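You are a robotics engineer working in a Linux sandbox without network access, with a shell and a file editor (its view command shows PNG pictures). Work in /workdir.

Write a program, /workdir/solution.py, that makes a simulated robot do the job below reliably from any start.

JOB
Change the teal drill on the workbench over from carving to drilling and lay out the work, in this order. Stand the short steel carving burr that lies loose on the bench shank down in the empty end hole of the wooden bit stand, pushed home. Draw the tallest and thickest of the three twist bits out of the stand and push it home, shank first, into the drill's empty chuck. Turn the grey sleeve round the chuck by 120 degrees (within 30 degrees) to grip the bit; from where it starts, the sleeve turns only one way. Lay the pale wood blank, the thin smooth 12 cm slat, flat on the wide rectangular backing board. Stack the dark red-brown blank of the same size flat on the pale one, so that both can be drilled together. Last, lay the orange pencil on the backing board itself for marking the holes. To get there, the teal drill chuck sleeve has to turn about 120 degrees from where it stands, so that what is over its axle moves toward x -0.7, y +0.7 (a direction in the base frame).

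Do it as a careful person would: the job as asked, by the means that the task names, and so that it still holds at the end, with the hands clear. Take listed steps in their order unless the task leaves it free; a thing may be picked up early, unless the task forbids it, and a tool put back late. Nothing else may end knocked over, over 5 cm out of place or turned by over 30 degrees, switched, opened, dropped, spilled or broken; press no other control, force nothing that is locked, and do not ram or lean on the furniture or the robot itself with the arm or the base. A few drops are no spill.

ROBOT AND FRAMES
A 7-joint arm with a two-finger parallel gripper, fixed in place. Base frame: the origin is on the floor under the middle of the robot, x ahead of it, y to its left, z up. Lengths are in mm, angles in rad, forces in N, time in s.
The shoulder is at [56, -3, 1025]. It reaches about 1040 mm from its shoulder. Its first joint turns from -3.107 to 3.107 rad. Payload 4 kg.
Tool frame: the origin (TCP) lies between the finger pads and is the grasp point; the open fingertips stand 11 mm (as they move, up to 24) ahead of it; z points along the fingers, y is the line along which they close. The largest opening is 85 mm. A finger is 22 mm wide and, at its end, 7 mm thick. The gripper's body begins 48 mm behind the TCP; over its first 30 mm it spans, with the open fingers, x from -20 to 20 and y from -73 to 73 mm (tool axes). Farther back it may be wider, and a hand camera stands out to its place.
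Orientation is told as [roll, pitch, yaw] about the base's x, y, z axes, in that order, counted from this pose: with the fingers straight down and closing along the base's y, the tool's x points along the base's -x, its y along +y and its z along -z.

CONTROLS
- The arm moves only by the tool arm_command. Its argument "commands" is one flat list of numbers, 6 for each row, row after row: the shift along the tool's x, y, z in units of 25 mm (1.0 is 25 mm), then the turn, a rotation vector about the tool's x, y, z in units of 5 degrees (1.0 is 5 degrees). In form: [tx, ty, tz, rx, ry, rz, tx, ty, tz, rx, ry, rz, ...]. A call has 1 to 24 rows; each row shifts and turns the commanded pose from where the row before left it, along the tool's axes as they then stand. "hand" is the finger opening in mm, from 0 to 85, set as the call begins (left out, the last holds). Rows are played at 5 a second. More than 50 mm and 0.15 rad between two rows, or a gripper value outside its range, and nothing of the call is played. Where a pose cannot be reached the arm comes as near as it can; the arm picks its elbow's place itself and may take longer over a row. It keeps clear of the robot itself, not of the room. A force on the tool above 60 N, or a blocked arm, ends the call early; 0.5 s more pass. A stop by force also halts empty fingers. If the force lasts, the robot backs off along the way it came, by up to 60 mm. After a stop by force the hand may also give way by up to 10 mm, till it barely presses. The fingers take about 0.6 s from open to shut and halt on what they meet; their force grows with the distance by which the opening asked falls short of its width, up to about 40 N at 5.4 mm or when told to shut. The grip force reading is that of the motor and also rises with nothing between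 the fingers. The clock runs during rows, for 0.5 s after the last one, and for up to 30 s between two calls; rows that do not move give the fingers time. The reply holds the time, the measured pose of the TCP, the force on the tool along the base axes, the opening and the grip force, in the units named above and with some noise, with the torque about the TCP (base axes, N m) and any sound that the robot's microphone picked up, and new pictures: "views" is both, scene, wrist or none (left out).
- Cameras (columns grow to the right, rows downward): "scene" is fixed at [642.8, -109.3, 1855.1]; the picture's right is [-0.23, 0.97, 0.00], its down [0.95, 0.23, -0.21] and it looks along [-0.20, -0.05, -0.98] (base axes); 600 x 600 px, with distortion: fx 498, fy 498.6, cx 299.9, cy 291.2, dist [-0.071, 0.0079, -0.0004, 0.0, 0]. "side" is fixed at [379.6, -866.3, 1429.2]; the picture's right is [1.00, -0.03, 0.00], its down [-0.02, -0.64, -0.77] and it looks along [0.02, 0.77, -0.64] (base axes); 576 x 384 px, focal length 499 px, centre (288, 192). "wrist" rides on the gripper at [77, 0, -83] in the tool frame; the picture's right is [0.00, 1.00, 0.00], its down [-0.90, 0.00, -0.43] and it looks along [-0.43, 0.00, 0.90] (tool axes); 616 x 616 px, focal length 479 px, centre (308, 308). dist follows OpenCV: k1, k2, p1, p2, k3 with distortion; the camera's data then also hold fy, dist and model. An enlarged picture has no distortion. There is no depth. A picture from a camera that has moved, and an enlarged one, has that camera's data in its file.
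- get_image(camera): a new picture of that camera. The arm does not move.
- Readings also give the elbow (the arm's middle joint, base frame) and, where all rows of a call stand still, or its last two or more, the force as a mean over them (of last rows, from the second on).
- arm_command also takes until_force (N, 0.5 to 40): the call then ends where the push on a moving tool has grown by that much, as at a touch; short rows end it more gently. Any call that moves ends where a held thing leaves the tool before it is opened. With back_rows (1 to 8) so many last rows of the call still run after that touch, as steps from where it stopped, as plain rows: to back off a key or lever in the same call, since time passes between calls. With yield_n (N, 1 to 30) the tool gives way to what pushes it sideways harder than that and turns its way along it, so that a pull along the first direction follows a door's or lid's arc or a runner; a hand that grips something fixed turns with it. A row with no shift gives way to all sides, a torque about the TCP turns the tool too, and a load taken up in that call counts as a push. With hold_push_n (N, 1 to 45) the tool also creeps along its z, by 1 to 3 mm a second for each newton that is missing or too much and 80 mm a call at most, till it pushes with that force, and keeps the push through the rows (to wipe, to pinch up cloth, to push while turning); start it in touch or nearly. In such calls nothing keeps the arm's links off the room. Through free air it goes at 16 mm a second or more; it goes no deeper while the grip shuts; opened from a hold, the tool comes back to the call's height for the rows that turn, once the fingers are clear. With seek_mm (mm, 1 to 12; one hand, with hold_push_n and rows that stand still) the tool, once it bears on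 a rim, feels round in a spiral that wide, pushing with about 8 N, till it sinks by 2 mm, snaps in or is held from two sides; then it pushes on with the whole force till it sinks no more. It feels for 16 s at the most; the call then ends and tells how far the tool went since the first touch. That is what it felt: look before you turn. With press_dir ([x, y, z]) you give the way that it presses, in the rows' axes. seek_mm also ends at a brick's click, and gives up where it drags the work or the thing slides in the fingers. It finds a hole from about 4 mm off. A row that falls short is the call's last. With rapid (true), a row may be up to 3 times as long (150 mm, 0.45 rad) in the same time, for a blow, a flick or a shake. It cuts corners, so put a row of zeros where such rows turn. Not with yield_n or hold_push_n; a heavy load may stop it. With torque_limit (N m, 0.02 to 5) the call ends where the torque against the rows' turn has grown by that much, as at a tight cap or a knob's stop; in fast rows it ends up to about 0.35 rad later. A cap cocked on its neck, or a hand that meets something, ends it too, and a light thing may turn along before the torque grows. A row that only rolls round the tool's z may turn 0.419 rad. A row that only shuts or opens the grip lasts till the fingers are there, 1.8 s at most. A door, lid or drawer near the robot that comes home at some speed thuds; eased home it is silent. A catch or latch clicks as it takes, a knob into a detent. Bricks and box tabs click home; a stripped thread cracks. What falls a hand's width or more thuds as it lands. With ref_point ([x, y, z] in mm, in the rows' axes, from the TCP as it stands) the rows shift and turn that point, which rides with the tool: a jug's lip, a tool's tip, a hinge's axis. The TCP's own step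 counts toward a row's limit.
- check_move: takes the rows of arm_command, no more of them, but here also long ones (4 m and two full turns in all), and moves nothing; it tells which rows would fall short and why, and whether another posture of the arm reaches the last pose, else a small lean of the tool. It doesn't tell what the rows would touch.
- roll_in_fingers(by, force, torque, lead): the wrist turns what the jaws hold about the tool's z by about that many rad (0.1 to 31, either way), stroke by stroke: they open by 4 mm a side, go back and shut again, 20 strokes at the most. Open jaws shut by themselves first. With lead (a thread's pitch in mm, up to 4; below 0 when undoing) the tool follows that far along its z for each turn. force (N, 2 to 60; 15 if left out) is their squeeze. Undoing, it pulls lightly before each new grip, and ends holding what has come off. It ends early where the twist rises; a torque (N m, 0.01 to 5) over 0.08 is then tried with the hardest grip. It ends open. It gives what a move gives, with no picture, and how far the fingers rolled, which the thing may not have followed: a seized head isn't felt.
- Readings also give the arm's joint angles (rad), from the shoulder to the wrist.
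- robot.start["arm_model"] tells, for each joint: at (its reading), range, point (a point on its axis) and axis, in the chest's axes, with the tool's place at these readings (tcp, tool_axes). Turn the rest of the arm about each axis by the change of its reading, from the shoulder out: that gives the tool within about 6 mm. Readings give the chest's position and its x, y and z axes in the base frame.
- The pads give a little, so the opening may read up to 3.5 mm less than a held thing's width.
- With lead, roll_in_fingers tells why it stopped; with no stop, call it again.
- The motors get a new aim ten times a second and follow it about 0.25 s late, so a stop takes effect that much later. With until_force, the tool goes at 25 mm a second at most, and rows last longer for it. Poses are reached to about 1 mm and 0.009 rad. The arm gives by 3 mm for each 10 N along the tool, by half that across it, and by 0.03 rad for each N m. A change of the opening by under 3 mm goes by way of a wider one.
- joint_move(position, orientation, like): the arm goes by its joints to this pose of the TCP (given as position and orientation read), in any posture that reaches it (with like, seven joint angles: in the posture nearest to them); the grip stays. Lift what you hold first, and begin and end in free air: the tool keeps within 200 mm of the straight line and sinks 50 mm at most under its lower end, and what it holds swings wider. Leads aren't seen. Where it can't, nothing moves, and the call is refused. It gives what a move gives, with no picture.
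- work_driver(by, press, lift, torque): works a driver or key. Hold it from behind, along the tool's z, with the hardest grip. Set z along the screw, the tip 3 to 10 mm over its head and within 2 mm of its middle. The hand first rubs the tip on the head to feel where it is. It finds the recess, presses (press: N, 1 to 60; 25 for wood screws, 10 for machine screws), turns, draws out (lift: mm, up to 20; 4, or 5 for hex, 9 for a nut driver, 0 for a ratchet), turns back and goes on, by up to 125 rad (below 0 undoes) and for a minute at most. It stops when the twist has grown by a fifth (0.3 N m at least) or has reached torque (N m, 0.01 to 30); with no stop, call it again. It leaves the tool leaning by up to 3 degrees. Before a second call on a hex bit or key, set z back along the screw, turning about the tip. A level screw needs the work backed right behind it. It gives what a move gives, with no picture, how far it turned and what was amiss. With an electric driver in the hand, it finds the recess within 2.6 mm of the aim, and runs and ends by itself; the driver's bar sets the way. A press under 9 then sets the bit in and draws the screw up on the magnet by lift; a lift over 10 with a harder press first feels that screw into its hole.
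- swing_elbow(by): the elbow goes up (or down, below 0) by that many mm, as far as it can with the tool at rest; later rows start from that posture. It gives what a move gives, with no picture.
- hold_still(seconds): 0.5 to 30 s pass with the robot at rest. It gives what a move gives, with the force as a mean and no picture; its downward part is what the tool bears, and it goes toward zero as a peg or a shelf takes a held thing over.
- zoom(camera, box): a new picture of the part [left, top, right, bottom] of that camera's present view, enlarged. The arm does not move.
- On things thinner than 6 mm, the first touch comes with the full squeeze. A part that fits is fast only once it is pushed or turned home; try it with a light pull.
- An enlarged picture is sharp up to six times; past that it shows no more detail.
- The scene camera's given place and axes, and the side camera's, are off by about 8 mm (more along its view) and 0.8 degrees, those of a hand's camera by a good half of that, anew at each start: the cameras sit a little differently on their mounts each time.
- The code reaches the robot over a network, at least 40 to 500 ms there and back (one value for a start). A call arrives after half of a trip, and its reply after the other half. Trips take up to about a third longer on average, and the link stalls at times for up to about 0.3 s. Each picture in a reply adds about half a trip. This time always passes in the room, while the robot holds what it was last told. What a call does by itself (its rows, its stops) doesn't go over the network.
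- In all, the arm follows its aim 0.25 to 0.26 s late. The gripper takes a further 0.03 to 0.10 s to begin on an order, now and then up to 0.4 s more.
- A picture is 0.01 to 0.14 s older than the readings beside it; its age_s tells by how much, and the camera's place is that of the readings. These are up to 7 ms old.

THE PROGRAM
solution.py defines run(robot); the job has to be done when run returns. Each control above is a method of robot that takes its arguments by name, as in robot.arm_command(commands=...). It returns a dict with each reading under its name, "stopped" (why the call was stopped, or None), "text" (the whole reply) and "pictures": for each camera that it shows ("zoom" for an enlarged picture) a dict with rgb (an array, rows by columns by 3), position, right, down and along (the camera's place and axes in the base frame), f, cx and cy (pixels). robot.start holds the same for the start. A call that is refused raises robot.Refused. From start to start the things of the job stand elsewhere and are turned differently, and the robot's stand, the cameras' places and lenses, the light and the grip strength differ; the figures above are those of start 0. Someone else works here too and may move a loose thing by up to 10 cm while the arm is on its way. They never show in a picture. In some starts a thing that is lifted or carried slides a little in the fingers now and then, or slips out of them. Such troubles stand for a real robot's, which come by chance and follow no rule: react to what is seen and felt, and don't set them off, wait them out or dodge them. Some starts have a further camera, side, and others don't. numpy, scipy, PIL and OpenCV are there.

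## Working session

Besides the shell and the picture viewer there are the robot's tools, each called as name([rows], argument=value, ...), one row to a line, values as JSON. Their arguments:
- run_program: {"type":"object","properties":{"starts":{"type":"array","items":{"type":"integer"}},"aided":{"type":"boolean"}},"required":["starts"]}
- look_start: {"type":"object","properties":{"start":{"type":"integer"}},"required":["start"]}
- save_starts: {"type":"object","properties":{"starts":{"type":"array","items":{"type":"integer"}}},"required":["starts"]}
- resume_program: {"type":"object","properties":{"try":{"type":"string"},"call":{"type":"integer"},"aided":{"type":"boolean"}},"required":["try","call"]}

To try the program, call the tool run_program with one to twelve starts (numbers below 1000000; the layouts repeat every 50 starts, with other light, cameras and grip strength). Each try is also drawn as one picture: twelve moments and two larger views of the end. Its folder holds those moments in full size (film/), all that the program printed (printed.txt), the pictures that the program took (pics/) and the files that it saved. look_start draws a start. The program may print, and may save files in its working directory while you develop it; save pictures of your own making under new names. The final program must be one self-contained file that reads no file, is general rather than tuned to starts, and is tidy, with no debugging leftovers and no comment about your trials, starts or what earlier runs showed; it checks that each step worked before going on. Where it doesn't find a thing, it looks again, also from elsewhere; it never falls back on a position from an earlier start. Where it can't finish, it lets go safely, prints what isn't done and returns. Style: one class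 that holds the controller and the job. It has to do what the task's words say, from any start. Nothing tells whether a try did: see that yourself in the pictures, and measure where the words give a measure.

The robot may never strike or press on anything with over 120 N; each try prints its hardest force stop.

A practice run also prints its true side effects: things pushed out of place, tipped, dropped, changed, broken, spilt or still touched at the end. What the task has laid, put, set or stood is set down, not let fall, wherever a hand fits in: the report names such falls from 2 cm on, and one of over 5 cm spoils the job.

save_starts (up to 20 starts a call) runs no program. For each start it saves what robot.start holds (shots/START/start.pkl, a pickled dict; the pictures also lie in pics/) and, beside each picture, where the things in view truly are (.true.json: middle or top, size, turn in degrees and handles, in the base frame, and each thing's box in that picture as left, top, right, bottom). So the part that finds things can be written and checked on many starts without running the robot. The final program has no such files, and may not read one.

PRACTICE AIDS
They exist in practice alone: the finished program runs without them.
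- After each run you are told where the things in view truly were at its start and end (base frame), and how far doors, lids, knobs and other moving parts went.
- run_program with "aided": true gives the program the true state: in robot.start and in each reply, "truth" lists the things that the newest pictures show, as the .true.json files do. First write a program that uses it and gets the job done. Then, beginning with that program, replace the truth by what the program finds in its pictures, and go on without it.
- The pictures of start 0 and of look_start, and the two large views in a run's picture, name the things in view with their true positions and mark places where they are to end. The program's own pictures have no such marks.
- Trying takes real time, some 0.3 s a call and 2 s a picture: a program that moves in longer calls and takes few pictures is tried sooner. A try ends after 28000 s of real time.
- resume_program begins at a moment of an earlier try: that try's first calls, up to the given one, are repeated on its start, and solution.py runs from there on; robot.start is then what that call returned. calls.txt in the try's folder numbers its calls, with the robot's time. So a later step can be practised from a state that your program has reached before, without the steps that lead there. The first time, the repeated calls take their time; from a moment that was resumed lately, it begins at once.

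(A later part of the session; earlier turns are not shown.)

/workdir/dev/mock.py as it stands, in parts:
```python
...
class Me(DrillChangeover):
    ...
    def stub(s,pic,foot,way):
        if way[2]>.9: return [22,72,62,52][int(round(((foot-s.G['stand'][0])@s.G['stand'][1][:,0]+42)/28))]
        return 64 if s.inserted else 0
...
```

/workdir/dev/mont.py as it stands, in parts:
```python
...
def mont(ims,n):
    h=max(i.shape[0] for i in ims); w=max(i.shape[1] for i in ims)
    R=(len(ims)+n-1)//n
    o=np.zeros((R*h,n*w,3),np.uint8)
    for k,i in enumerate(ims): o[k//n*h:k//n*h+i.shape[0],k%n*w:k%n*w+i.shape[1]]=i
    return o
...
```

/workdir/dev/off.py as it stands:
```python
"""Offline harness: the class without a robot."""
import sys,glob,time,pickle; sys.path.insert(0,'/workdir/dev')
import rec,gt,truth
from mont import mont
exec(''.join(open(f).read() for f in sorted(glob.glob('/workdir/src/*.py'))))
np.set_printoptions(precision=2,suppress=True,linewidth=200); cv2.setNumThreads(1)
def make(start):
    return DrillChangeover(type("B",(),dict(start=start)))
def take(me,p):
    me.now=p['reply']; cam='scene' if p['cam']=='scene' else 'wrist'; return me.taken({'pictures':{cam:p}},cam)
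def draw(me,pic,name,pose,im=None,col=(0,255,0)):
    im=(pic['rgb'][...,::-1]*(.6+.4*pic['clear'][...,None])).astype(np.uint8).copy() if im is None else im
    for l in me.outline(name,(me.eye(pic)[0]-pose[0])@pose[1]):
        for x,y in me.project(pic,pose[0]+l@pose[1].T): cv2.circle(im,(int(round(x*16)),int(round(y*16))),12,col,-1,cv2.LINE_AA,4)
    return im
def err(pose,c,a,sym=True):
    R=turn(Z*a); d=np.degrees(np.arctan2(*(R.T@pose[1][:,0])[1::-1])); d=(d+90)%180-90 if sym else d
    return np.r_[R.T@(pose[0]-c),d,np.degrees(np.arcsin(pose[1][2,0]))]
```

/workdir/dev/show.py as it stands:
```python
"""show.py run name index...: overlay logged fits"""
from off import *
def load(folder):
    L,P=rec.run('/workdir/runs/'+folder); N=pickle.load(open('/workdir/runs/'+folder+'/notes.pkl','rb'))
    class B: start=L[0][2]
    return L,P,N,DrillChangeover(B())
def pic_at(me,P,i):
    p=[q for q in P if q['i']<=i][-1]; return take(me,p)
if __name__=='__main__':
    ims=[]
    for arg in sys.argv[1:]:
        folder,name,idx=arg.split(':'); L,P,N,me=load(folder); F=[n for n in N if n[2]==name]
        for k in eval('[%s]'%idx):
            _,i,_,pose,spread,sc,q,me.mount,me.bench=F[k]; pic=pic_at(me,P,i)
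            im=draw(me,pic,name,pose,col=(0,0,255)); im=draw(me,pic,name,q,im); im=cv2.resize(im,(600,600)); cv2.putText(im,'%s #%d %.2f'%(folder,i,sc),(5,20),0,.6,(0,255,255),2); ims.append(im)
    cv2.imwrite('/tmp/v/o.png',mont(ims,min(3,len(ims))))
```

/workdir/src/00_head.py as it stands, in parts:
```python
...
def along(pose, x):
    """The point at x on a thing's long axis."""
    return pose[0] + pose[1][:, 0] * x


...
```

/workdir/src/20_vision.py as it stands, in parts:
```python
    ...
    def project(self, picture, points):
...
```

```bash
cd /workdir && for f in runs/014_start*/diag.txt; do echo $f $(grep -E "^  stub" $f | awk '{printf "%s ",$2}'); done; grep -hE "^(LOAD b|INS)" runs/014_start*/diag.txt | cut -c1-110 | paste - - 
```

```text
runs/014_start1/diag.txt 10.0 73.5 65.5 54.5 0.5 0.0 1.0 0.0 0.0 26.5 74.5 64.5 54.5 59.0 60.5 60.0 63.0 56.5
runs/014_start2/diag.txt 9.5 46.0 64.5 54.5 0.0 0.0 1.5 0.0 2.0 27.5 74.0 63.5 53.0 59.5 60.0 62.5 56.5 63.5
runs/014_start20/diag.txt 10.0 75.5 66.0 55.0 1.0 0.0 0.5 0.0 0.5 28.5 74.5 65.0 54.5 60.0 60.5 59.5 63.0 57.0
runs/014_start22/diag.txt 11.0 76.0 66.0 54.5 0.5 0.0 1.5 0.0 1.0 31.0 61.5 60.5 53.5 0.0 0.0 0.0 1.5 0.0 30.5 62.0 60.5 53.5 0.5 0.0 1.5 0.0 1.5 28.5 73.5 65.0 55.0 60.5 61.5 63.0 56.5 64.5
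runs/014_start27/diag.txt 10.5 76.0 66.5 55.0 0.5 0.0 1.0 0.0 0.5 30.0 75.0 65.0 54.0 59.0 59.5 60.0 63.5 55.5
runs/014_start31/diag.txt 10.5 75.0 66.5 55.5 0.0 0.0 1.5 0.0 0.0 31.0 75.0 65.0 54.0 60.5 60.5 64.5 59.0 62.0
runs/014_start36/diag.txt 26.5 74.0 64.5 53.5 1.0 0.0 0.5 0.0 1.5 28.0 74.0 64.5 54.0 59.0 59.5 61.0 62.0 56.0
runs/014_start37/diag.txt 51.5 54.5 65.0 44.5 32.5 76.5 63.5 53.0 0.0 0.0 1.0 1.5 2.0 32.5 74.5 63.0 52.5 59.0 60.0 62.5 60.5 57.0
runs/014_start57/diag.txt 9.5 53.0 64.0 55.0 0.0 0.5 0.0 1.5 2.5 32.0 74.0 63.5 53.0 68.5 75.0 60.5 62.5 50.0
runs/014_start80/diag.txt 9.5 74.0 62.5 54.0 0.0 0.0 0.0 0.0 0.0 28.5 74.0 63.5 53.5 59.5 60.0 63.5 61.0 59.0
LOAD burr was [-0.6 -0.2  0. ] (#74) NOW [ 1.2 -0.4 -0.2] (#74)	INSERTED False calls 11 sunk 11.5
LOAD bit was [0.7 0.2 0.3] (#139) NOW [-0.6 -0.  -0.1] (#139)	INSERTED True calls 14 sunk 35.1
LOAD burr was [ 0.4  0.2 -0.2] (#73) NOW [ 1.2 -0.2 -0.5] (#73)	INSERTED False calls 10 sunk 10.9
LOAD bit was [ 0.9 -0.   0.6] (#134) NOW [-0.8 -0.6  0.4] (#134)	INSERTED True calls 17 sunk 35.3
LOAD burr was [-0.3 -0.  -0.5] (#70) NOW [ 1.8  0.5 -0.8] (#70)	INSERTED False calls 13 sunk 11.0
LOAD bit was [ 0.2 -0.4  0.1] (#135) NOW [-0.7 -0.8 -0.3] (#135)	INSERTED True calls 14 sunk 35.4
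LOAD burr was [-1.7 -0.1 -0.2] (#73) NOW [ 1.9 -0.1 -0.3] (#73)	INSERTED False calls 12 sunk 10.2
LOAD bit was [ 0.3 -0.5  1.7] (#361) NOW [-0.9 -0.5  0.2] (#361)	INSERTED True calls 19 sunk 36.3
LOAD burr was [-0.9  0.2  0.3] (#71) NOW [ 0.2 -0.1  0.1] (#71)	INSERTED False calls 18 sunk 10.7
LOAD bit was [ 0.6 -0.5  0.5] (#141) NOW [-1.4 -0.5  0.5] (#141)	INSERTED True calls 14 sunk 35.3
LOAD burr was [0.  0.2 0. ] (#77) NOW [ 1.6  0.3 -0. ] (#77)	INSERTED False calls 15 sunk 10.4
LOAD bit was [-0.1 -0.2 -0.4] (#144) NOW [-0.8 -0.1 -0.7] (#144)	INSERTED True calls 19 sunk 35.5
LOAD burr was [-1.5  0.2 -0.1] (#77) NOW [ 1.3 -0.3 -0.3] (#77)	INSERTED False calls 16 sunk 10.6
LOAD bit was [ 0.8 -0.3 -0.1] (#143) NOW [-0.9 -0.4 -0.2] (#143)	INSERTED True calls 14 sunk 35.4
LOAD burr was [-1.2 -0.2  0.5] (#116) NOW [ 1.4 -1.3  0.3] (#116)	INSERTED False calls 15 sunk 10.8
LOAD bit was [-0.1  0.5 -0.8] (#181) NOW [-1.6  0.4 -0.6] (#181)	INSERTED True calls 17 sunk 36.1
LOAD burr was [ 0.2  0.4 -0.2] (#77) NOW [ 1.1 -0.4 -0.7] (#77)	INSERTED False calls 14 sunk 12.6
LOAD bit was [0.1 0.1 0. ] (#144) NOW [-1.8 -0.3 -0.3] (#144)	INSERTED True calls 17 sunk 35.8
LOAD burr was [ 0.4 -0.6 -0.6] (#72) NOW [ 0.7  0.1 -0.8] (#72)	INSERTED False calls 11 sunk 12.8
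LOAD bit was [ 1.1  0.1 -1. ] (#135) NOW [-2.4 -0.2 -1.3] (#135)	INSERTED True calls 20 sunk 36.8
```

```bash
cd /workdir/dev && cat > st1.py <<'E'
from show import *
def stands(folder):
    L,P,N,me=load(folder); out=[]
    for n in N:
        _,i,name,pose,spread,sc,q,mount,bench=n
        if name=='stand' and spread==(1,1,0,0,0,0.5): out.append((i,q,mount,bench))
    return L,P,me,out
if __name__=='__main__':
    ims=[]
    for a in sys.argv[1:]:
        f,k=a.split(':'); L,P,me,out=stands(f); i,q,me.mount,me.bench=out[int(k)]; pic=pic_at(me,P,i)
        im=pic['rgb'][...,::-1].copy(); c=me.project(pic,q[0]+Z*25).astype(int); x0,y0=np.clip(c-150,0,316)
        im=cv2.resize(im[y0:y0+300,x0:x0+300],(600,600),interpolation=cv2.INTER_CUBIC)
        for x in me.HOLES:
            s=me.stub(pic,along(q,x),Z); u=(me.project(pic,along(q,x)+Z*s)-[x0,y0])*2; cv2.circle(im,tuple(u.astype(int)),4,(0,0,255),1); cv2.putText(im,'%.0f'%s,tuple((u+[6,0]).astype(int)),0,.5,(0,0,255),1)
        cv2.putText(im,a,(5,20),0,.6,(0,255,255),2); ims.append(im)
    cv2.imwrite('/tmp/v/o.png',mont(ims,3))
E
python3 st1.py 014_start22:1 014_start22:3 014_start2:0 014_start37:0 014_start57:0 014_start37:1
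```

```text
(no output)
```

View /tmp/v/o.png

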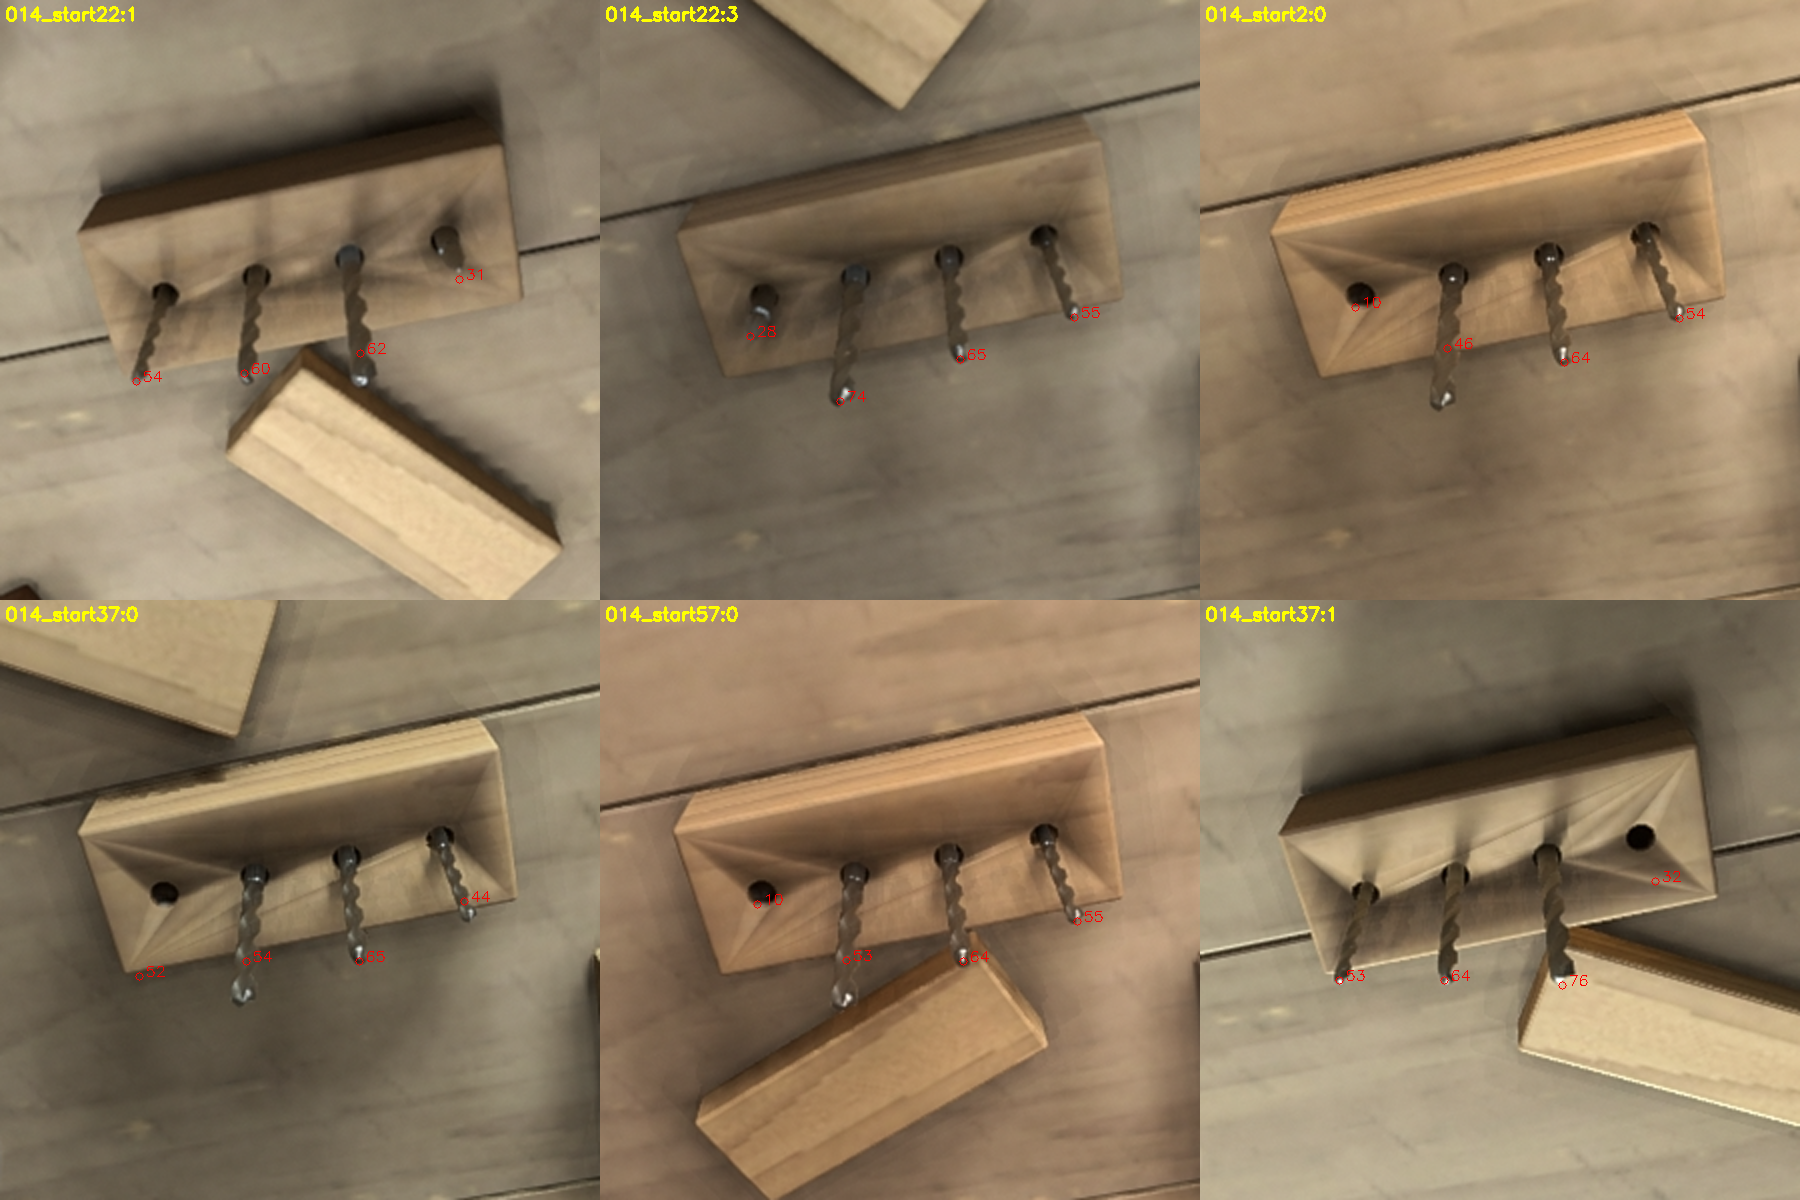

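```bash
cd /workdir; ls; ls src dev; cat dev/build.sh; cat src/00_head.py src/05_things.py src/10_motion.py
```

```text
dev
pics
runs
shots
solution.py
src
start0
dev:
base.py
build.sh
cal1.py
cal2.py
ctl.py
devbase.py
diag.py
e1.py
e2.py
e3.py
e4.py
e5.py
e6.py
find1.py
find2.py
find3.py
gt.py
ik.py
kin.py
m.py
mock.py
mont.py
off.py
ortho.py
rec.py
scene_test.py
show.py
st1.py
sub.py
t1.py
t2.py
truth.py
w1.py
w2.py
w3.py

src:
00_head.py
05_things.py
10_motion.py
20_vision.py
25_looking.py
30_handling.py
40_job.py
#!/bin/bash
cd /workdir; cat src/*.py > solution.py
for f in "$@"; do cat dev/$f.py >> solution.py; done
python3 -c "import ast;ast.parse(open('solution.py').read())"; wc -l solution.py
"""Change a drill over from carving to drilling and lay out the work.

Lengths are in mm, angles in rad and forces in N, in the robot's base frame
unless a name says otherwise. A pose is a pair (position, rotation matrix).
A thing's x axis runs along it; a slab's pose is the middle of its top face.
"""
from itertools import product

import cv2
import numpy as np
from scipy import ndimage
from scipy.optimize import least_squares
from scipy.spatial.transform import Rotation

X, Y, Z = np.eye(3)
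DEG = np.pi / 180


def unit(v):
    v = np.asarray(v, float)
    return v / np.linalg.norm(v, axis=-1, keepdims=True)


def turn(rotvec):
    return Rotation.from_rotvec(rotvec).as_matrix()


def rotvec(matrix):
    return Rotation.from_matrix(matrix).as_rotvec()


def between(a, b):
    """The angle between two rotations."""
    return np.arccos(np.clip((np.trace(a.T @ b) - 1) / 2, -1, 1))


def heading(angle):
    return np.array([np.cos(angle), np.sin(angle), 0.0])


def bearing(v):
    return np.arctan2(v[1], v[0])


def level(v):
    """The horizontal direction of v."""
    return unit(v * [1, 1, 0])


def frame(z, x):
    """The rotation with this z axis and an x axis as near to x as can be."""
    z = unit(z)
    x = unit(x - z * (x @ z))
    return np.column_stack([x, np.cross(z, x), z])


def compose(outer, inner):
    return outer[0] + outer[1] @ inner[0], outer[1] @ inner[1]


def inverse(pose):
    return -pose[0] @ pose[1], pose[1].T


def along(pose, x):
    """The point at x on a thing's long axis."""
    return pose[0] + pose[1][:, 0] * x


def blur(layer, sigma):
    return cv2.GaussianBlur(layer, (0, 0), max(sigma, 0.01))


class DrillChangeover:
    """The arm's controller, what it sees, and the job."""

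    # The hand, in the tool frame; balls are (x, y, z, radius).
    FINGERS_DOWN = np.diag([-1.0, 1.0, -1.0])
    HAND_BALLS = np.array([[0, 35, 5, 22], [0, -35, 5, 22], [0, 52, -60, 22], [0, -52, -60, 22],
                           [0, 0, -65, 22], [77, 0, -90, 35], [0, 0, -105, 42], [55, 0, -175, 45],
                           [0, 0, -175, 48], [0, 0, -245, 48], [0, 0, -310, 58]], float)
    PAD = 11.0              # half the width of a finger
    HEADROOM = 160.0        # of the hand over the bench while it travels
    SWIVELS = np.arange(-70, 71, 10) * DEG
    TRIES = 6               # for each step of the job
    # Where a rod feels for a hole: (in the plane of the jaws, across it) from where it should be.
    POKES = ((0, 0), (1.8, 0), (-1.8, 0), (0.9, 1.6), (-0.9, 1.6), (0.9, -1.6), (-0.9, -1.6), (3.6, 0),
             (-3.6, 0), (2.7, 1.6), (-2.7, 1.6), (2.7, -1.6), (-2.7, -1.6), (5.4, 0), (-5.4, 0))

    # Length, width and height of the things; the pencil's allows for a point at either end.
    SIZES = {"board": (360, 130, 22), "pale blank": (120, 45, 18), "dark blank": (120, 45, 18),
             "stand": (125, 50, 34), "pencil": (157, 7.6, 7), "burr": (52, 6, 6), "bit": (98, 6, 6),
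             "drill": (160, 42, 70)}
    SLABS = ("board", "pale blank", "dark blank", "stand")
    # Round things: their profile (place along, radius), and the rings that show on them.
    ROUNDS = {
        "burr": ([(-26, 3), (12, 3), (15, 3.3), (19, 2.8), (23, 1.4), (26, 0)], [(-26, 2.7), (12, 2.8)]),
        "bit": ([(-49, 3), (47, 3), (49, 0)], [(-49, 2.7), (-15, 3)]),
        "shank": ([(-49, 2.93), (-15, 2.93)], [(-49, 2.7), (-15, 3)]),
        "pencil": ([(-61.5, 3.8), (61.5, 3.8)], [(-61.5, 3.6), (61.5, 3.6)]),
        "drill": ([(-1, 21.5), (24, 21.5), (31, 21), (65, 21), (66, 17.2), (72, 17), (78, 15.8), (85, 10)],
                  [(38.7, 20.6), (55, 20.6)]),
    }
    HOLES, HOLE_RADIUS, HOLE_DEPTH = (-42, -14, 14, 42), 4.5, 26.0
    SLEEVE, CHUCK_MOUTH, CHUCK_DEPTH = 46.0, 90.0, 34.0
    SLEEVE_TURN = 120 * DEG

    # Brightness, redness and yellowness from red, green and blue.
    OPPONENTS = np.float32([[1 / 3, 1, 0], [1 / 3, -1, 1], [1 / 3, 0, -1]])
    # Usual value and spread of these, against the bench's wood, and of the roughness.
    COLOURS = {
        "bench": ((-0.03, 0, 0, 0.03), (0.25, 0.03, 0.03, 0.05)),
        "board": ((0.08, 0, 0.03, 0.02), (0.08, 0.03, 0.025, 0.03)),
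        "pale": ((0.21, 0.02, 0.08, 0.035), (0.12, 0.06, 0.04, 0.03)),
        "dark": ((-0.18, 0.14, 0.05, 0.025), (0.12, 0.03, 0.04, 0.03)),
        "stand": ((-0.19, 0.05, 0.06, 0.095), (0.15, 0.025, 0.03, 0.03)),
        "orange": ((0.05, 0.05, 0.25, 0.2), (0.2, 0.08, 0.09, 0.12)),
        "steel": ((-0.04, -0.065, -0.095, 0.21), (0.25, 0.03, 0.04, 0.1)),
        "sleeve": ((-0.35, -0.085, -0.115, 0.14), (0.15, 0.03, 0.04, 0.08)),
        "gearbox": ((0.25, -0.12, -0.16, 0.09), (0.2, 0.04, 0.05, 0.06)),
        "teal": ((-0.05, -0.14, -0.12, 0.12), (0.15, 0.04, 0.04, 0.06)),
    }
    # Things from above: the score of a good likeness, and their parts (length, width, colour).
    LOOKS = {
        "board": (0.7, [(120, 130, "board")] * 3),
        "pale blank": (0.65, [(40, 45, "pale")] * 3),
        "dark blank": (0.65, [(40, 45, "dark")] * 3),
        "stand": (0.62, [(42, 50, "stand")] * 3),
        "pencil": (0.6, [(44, 8, "orange")] * 3),
        "burr": (0.7, [(24, 6, "steel")] * 2),
        "bit": (0.7, [(32, 6, "steel")] * 3),
        "drill": (0.25, [(40, 74, "teal"), (40, 66, "gearbox"), (30, 44, "gearbox"), (36, 42, "sleeve"),
                         (16, 31, "steel")]),
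    }

    # The share of a thing's outline that a picture has to show.
    SURE = {"board": 0.45, "pale blank": 0.5, "dark blank": 0.5, "stand": 0.35, "pencil": 0.5, "burr": 0.38,
            "bit": 0.35, "drill": 0.35}
    # How far a held thing is off its seat, as a spread (see fit): as gripped, and after a slide.
    SLIDES = {
        "burr": ((3, 0.5, 0.5, 0, 1, 0.5), (6, 0.5, 3, 0, 7, 0.5)),
        "bit": ((0.7, 0.5, 0.5, 0, 4, 0.5), (6, 0.5, 4, 0, 7, 0.5)),
        "pale blank": ((2, 0.5, 1, 0, 0.5, 0.5), (4, 0.5, 6, 0, 1.5, 0.5)),
        "dark blank": ((2, 0.5, 1, 0, 0.5, 0.5), (4, 0.5, 6, 0, 1.5, 0.5)),
        "pencil": ((1, 0.5, 0.5, 0, 2, 1), (5, 0.5, 3, 0, 8, 3)),
    }

    # Ways to grip a lying thing: the sides that the camera may be on, the hand's pitch (camera up
    # above 0), the place along the thing, and the skew of the jaws. The best come first.
    GRIPS = {
        "burr": ((1,), (-15, -12, -9, -6, -20, -25), (-2,), (0,)),
        "bit": ((-1,), (10, 0, 20, 30, -10), (20,), (0,)),
        "pale blank": ((1, -1), (0, 15, 30, 45), (0, 20, -20), (0, 15, -15, 30, -30)),
        "dark blank": ((1, -1), (0, 15, 30, 45), (0, 20, -20), (0, 15, -15, 30, -30)),
        "pencil": ((1, -1), (0, 15, 30, 45, 55), (0, 35, -35), (0, 15, -15, 30, -30, 45, -45)),
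    }

    def __init__(self, robot):
        self.robot, self.now = robot, robot.start
        self.load_arm_model(robot.start)
        self.aim = self.p, self.R
        camera = robot.start["pictures"]["wrist"]
        self.lens, self.sight = (camera["position"] - self.p) @ self.R, camera["along"] @ self.R
        self.mount = np.zeros(6)    # how the hand camera is off its given seat
        self.bench = 800.0          # a workbench's height, measured anew with the camera's seat
        self.album = []             # the looks taken so far
        self.things = {}            # the poses of the things that stand or lie
        self.bulk = {"drill": [((-110, 0, 0), (220, 80, 80))]}      # their further boxes (middle, size)
        self.last_seen = {}
        self.balked = []            # poses at which the hand met something
        self.hold(None)
        self.haven = None           # the hand's pose in which to put down what it holds
        self.at_hole = None         # the hand's pose in which the burr is in its hole
        self.turned = 0.0           # the sleeve, so far
        self.setbacks = 0           # in the present step

    # ------------------------------------------------------------------ readings

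    @property
    def p(self):
        return np.array(self.now["position"], float)

    @property
    def R(self):
        return Rotation.from_euler("xyz", self.now["orientation"]).as_matrix() @ self.FINGERS_DOWN

    @property
    def hand(self):
        return self.p, self.R

    @property
    def q(self):
        return np.array(self.now["joint angles"], float)

    @property
    def force(self):
        return np.array(self.now.get("mean force", self.now["contact_force"]), float)

    def hold(self, name, seat=None):
        """Keep in mind what the fingers hold, and its pose in the tool frame."""
        self.held, self.seat, self.load_balls = name, seat, np.zeros((0, 4))
        if name:
            length, width, _ = self.SIZES[name]
            self.load_balls = np.array([[*along(seat, x), width / 2] for x in (-length / 2, length / 2)])
            self.things.pop(name, None)

    def note(self, reply):
        """Keep a reply's readings, and notice when the held thing is gone."""
        self.now, name = reply, self.held
        if name:
            self.last_seen[name] = compose(self.hand, self.seat)[0]
            if reply["width"] < 0.55 * self.SIZES[name][1] or "held thing left" in (reply["stopped"] or ""):
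                self.aim = self.hand
                self.hold(None)
                raise RuntimeError(f"the {name} slipped out of the fingers")

    # ---------------------------------------------------------------- kinematics

    def load_arm_model(self, start):
        model = start["arm_model"]
        axes, origin = np.array(start["chest axes"]).T, np.array(start["chest position"])
        self.joint_zero, self.joint_range = np.array(model["at"]), np.array(model["range"])
        self.joint_points = np.array(model["point"]) @ axes.T + origin
        self.joint_axes = unit(np.array(model["axis"]) @ axes.T)
        self.model_tool = axes @ model["tcp"] + origin, axes @ np.array(model["tool_axes"]).T
        (tcp,), (self.upright,), (joints,) = self.forward(np.zeros((1, 7)))
        self.shoulder = np.r_[joints[0, :2], joints[1, 2]]
        self.links = np.diff([joints[1, 2], joints[3, 2], joints[5, 2], tcp[2]])

    def forward(self, qs):
        """Tool positions, tool rotations and joint places for rows of joint angles."""
        R, t, joints = np.tile(np.eye(3), (len(qs), 1, 1)), np.zeros((len(qs), 3)), []
        for point, axis, angle in zip(self.joint_points, self.joint_axes, (qs - self.joint_zero).T):
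            joints.append(R @ point + t)
            R = R @ turn(np.outer(angle, axis))
            t = joints[-1] - R @ point
        return R @ self.model_tool[0] + t, R @ self.model_tool[1], np.stack(joints, 1)

    def postures(self, p, R):
        """Joint angles for each swivel of the elbow; None if out of reach."""
        upper, fore, hand = self.links
        wrist = p - R[:, 2] * hand - self.shoulder
        span, way = np.linalg.norm(wrist), unit(wrist)
        bend = (span ** 2 - upper ** 2 - fore ** 2) / (2 * upper * fore)
        if abs(bend) > 0.97:
            return None
        along = (upper + fore * bend) * upper / span
        up = unit(Z - way * way[2])
        side = np.outer(np.cos(self.SWIVELS), up) + np.outer(np.sin(self.SWIVELS), np.cross(way, up))
        z = (along * way + np.sqrt(upper ** 2 - along ** 2) * side) / upper
        x = unit((wrist - z * upper) / fore - z * bend)
        arm = np.stack([x, np.cross(z, x), z], -1)
        elbow = np.arccos(bend)
        rest = (arm @ turn(Y * elbow)).transpose(0, 2, 1) @ R @ self.upright.T

        def zyz(m):
            return np.stack([np.arctan2(m[:, 1, 2], m[:, 0, 2]), np.arccos(np.clip(m[:, 2, 2], -1, 1)),
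                             np.arctan2(m[:, 2, 1], -m[:, 2, 0])], -1)

        return np.c_[zyz(arm) * [1, 1, -1], np.full(len(z), elbow), zyz(rest) * [-1, 1, -1]]

    def tip(self, opening):
        """How far the fingertips stand ahead of the TCP."""
        return np.interp(opening, [25, 55, 70, 85], [24, 20.2, 16.5, 11])

    def lowest(self, p, R):
        """Height of the lowest point of the hand and of what it carries."""
        balls = np.vstack([self.HAND_BALLS, self.load_balls])
        return p[..., 2] + (R[..., 2, :] @ balls[:, :3].T - balls[:, 3]).min(-1)

    def aloft(self, p, R):
        """The pose over this one in which the hand clears all that is on the bench."""
        p = p + Z * max(0.0, self.bench + self.HEADROOM - self.lowest(p, R))
        upper, fore, hand = self.links
        wrist = p - R[:, 2] * hand - self.shoulder
        flat = np.hypot(*wrist[:2])
        near, far = (np.sqrt(max((share * (upper + fore)) ** 2 - wrist[2] ** 2, 0)) for share in (0.48, 0.97))
        return p + level(wrist) * (np.clip(flat, near, far) - flat), R

    def clash(self, p, R, opening):
        """A penalty for how near the hand comes to the bench and the known things on it."""
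        fingers = [[x, side * (opening / 2 + y), self.tip(opening) - z, radius] for side in (1, -1)
                   for x, y, z, radius in ((7, 4, 5, 4), (-7, 4, 5, 4), (0, 12, 32, 12))]
        balls = np.vstack([fingers, self.HAND_BALLS[2:]])
        middles = p + balls[:, :3] @ R.T
        gaps = [(middles[:, 2] - self.bench - balls[:, 3])[len(fingers):].min()]
        for name, (place, axes) in self.things.items():
            body = -Z * self.SIZES[name][2] / 2 * (name in self.SLABS), self.SIZES[name]
            for middle, size in [body, *self.bulk.get(name, [])]:
                if place[2] + middle[2] + size[2] / 2 > middles[:, 2].min() - 4:
                    outside = np.abs((middles - place) @ axes - middle) - np.divide(size, 2)
                    gaps.append((np.linalg.norm(np.maximum(outside, 0), axis=1) - balls[:, 3]).min())
        return np.interp(gaps, [-20, 0, 3, 12], [60, 12, 2, 0]).sum()

    def rank(self, poses):
        """(cost, posture aloft) for ways to work through these poses, the easiest first."""
        options = []
        for pose in [*poses[::-1], self.aloft(*poses[0])]:
            options.insert(0, self.postures(*pose))
            if options[0] is None:
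                return []
        qs = np.array(options)
        margin = np.minimum(qs - self.joint_range[:, 0], self.joint_range[:, 1] - qs).min((0, 2))
        leap = np.abs(np.diff(qs, axis=0)).max((0, 2))
        p, R = poses[-1]
        near, far = (np.hypot(*(place - self.shoulder)[:2]) for place in (p, p - R[:, 2] * self.links[2]))
        balked = sum(np.linalg.norm(p - other[0]) < 60 and between(R, other[1]) < 0.3 for other in self.balked)
        cost = (20 * np.maximum(0, 0.35 - margin) + self.SWIVELS ** 2 + 6 * max(0, 0.65 - qs[..., 3].min())
                + 4 * np.maximum(0, 0.5 - np.abs(qs[..., 5]).min(0)) + 3 * np.maximum(0, leap - 1)
                + 0.25 * np.abs(qs[0] - self.q).max(1) + max(0, far - max(near + 60, 500)) / 40 + 4 * balked)
        return [(cost[i], qs[0, i]) for i in np.argsort(cost) if margin[i] > 0.06 and leap[i] < 2.5]

    def cheapest(self, plans):
        """Of (penalty, poses, ...) plans the one that suits the arm best, and its cost."""
        best, least = None, np.inf
        for plan in sorted(plans, key=lambda plan: plan[0]):
            if plan[0] >= least:
                break
            for cost, _ in self.rank(plan[1])[:1]:
                if plan[0] + cost < least:
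                    best, least = plan, plan[0] + cost
        return best, least

    def easiest(self, plans):
        plan, _ = self.cheapest(plans)
        if plan is None:
            raise RuntimeError("the arm cannot reach it")
        return plan[1:]

    # -------------------------------------------------------------------- motion

    def command(self, rows, **options):
        for first in range(0, len(rows), 24):
            chunk = np.ravel(rows[first:first + 24]).tolist()
            self.note(self.robot.arm_command(commands=chunk, **options))
            if self.now["stopped"]:
                break

    def move(self, p, R=None, step=35.0, rest=0, **options):
        """A straight move of the commanded pose. Tells whether it ran to its end."""
        p0, R0 = self.aim
        R = R0 if R is None else R
        shift, spin = p - p0, rotvec(R0.T @ R)
        count = max(1, int(np.ceil(max(np.linalg.norm(shift) / step, np.linalg.norm(spin) / 0.12))))
        rows = [np.r_[shift @ R0 @ turn(spin * i / count) / 25, spin / (5 * DEG)] / count for i in range(count)]
        self.command(rows + [np.zeros(6)] * rest, **options)
        if not self.now["stopped"]:
            self.aim = p, R
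        elif "until_force" in options and np.linalg.norm(shift) > 0:
            self.aim = p0 + unit(shift) * ((self.p - p0) @ unit(shift)), R
        else:
            self.aim = self.hand
        return not self.now["stopped"]

    def shift(self, by, **options):
        return self.move(self.aim[0] + by, **options)

    def settle(self, p, R=None, within=0.6):
        """Go to a pose and trim the command till the measured pose is there."""
        R = self.aim[1] if R is None else R
        self.move(p, R, step=20, rest=1)
        for _ in range(5):
            miss = p - self.p
            if np.linalg.norm(miss) < within or np.linalg.norm(self.aim[0] - p) > 5:
                break
            self.move(self.aim[0] + 0.7 * miss, turn(0.5 * rotvec(R @ self.R.T)) @ self.aim[1], rest=1)

    def feel(self, by, force, step=0.8):
        """Creep on till something is touched. Tells whether it was."""
        return not self.shift(by, step=step, until_force=force)

    def grip(self, opening):
        """Set the fingers' opening and return the width that they reach."""
        self.shift(np.zeros(3), rest=3, hand=float(opening))
        return self.now["width"]

    def rise(self):
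        p, R = self.aloft(*self.aim)
        if np.linalg.norm(p - self.aim[0]) > 5:
            self.move(p, R)

    def joint_path(self, goal):
        """Postures that lead to the goal with the hand high, or None."""
        start = self.q
        for lift in (0.0, 0.2, 0.4, 0.6, 0.8):
            share = np.linspace(0, 1, 41)[:, None]
            path = start + share * (goal - start)
            arch = lift * np.sin(np.pi * share[:, 0]) ** 0.7
            path[:, 1] -= arch * 0.6
            path[:, 3] = np.maximum(path[:, 3] - arch * 0.4, 0.2)
            p, R, _ = self.forward(path)
            low = self.lowest(p, R)
            if low.min() > min(self.bench + self.HEADROOM, low[0], low[-1]) - 25:
                return path
        return None

    def follow(self, path, p, R):
        """Go along a joint path to the pose at its end, in legs that are nearly straight."""
        places, turns, _ = self.forward(path)
        first, last = 0, len(path) - 1
        farthest = last
        while first < last:
            for end in range(farthest, first, -1):
                share = np.linspace(0, 1, end - first + 1)[:, None]
                direct = self.forward(path[first] + share * (path[end] - path[first]))[0]
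                chord = places[first] + share * (places[end] - places[first])
                if (np.abs(direct - places[first:end + 1]).max() < 20
                        and np.linalg.norm(direct - chord, axis=1).max() < 130
                        and direct[:, 2].min() > chord[:, 2].min() - 25):
                    break
            pose = (p, R) if end == last else (places[end], turns[end])
            angles = Rotation.from_matrix(pose[1] @ self.FINGERS_DOWN).as_euler("xyz")
            try:
                self.note(self.robot.joint_move(position=pose[0].tolist(), orientation=angles.tolist(),
                                                like=path[end].tolist()))
            except self.robot.Refused:
                if end - first < 3:
                    return False
                farthest = (first + end) // 2
                continue
            if self.now["stopped"]:
                self.aim = self.hand
                return False
            self.aim, first, farthest = pose, end, last
        return True

    def travel(self, poses):
        """Cross the bench aloft to over the first pose, in a posture that suits them all."""
        self.rise()
        for _, goal in self.rank(poses)[:8]:
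            path = self.joint_path(goal)
            if path is not None and self.follow(path, *self.aloft(*poses[0])):
                return
        self.balked.append(poses[-1])
        raise RuntimeError("the arm finds no way there")

    def approach(self, poses):
        """Go to the first of these poses, the last of the way ready to stop at a touch."""
        p, R = poses[0]
        if np.linalg.norm(p - self.aim[0]) > 50 or between(R, self.aim[1]) > 0.4:
            self.travel(poses)
        if not self.move(p, R, step=10, until_force=7.0):
            self.balked.append(poses[-1])
            raise RuntimeError("something is in the hand's way")
```

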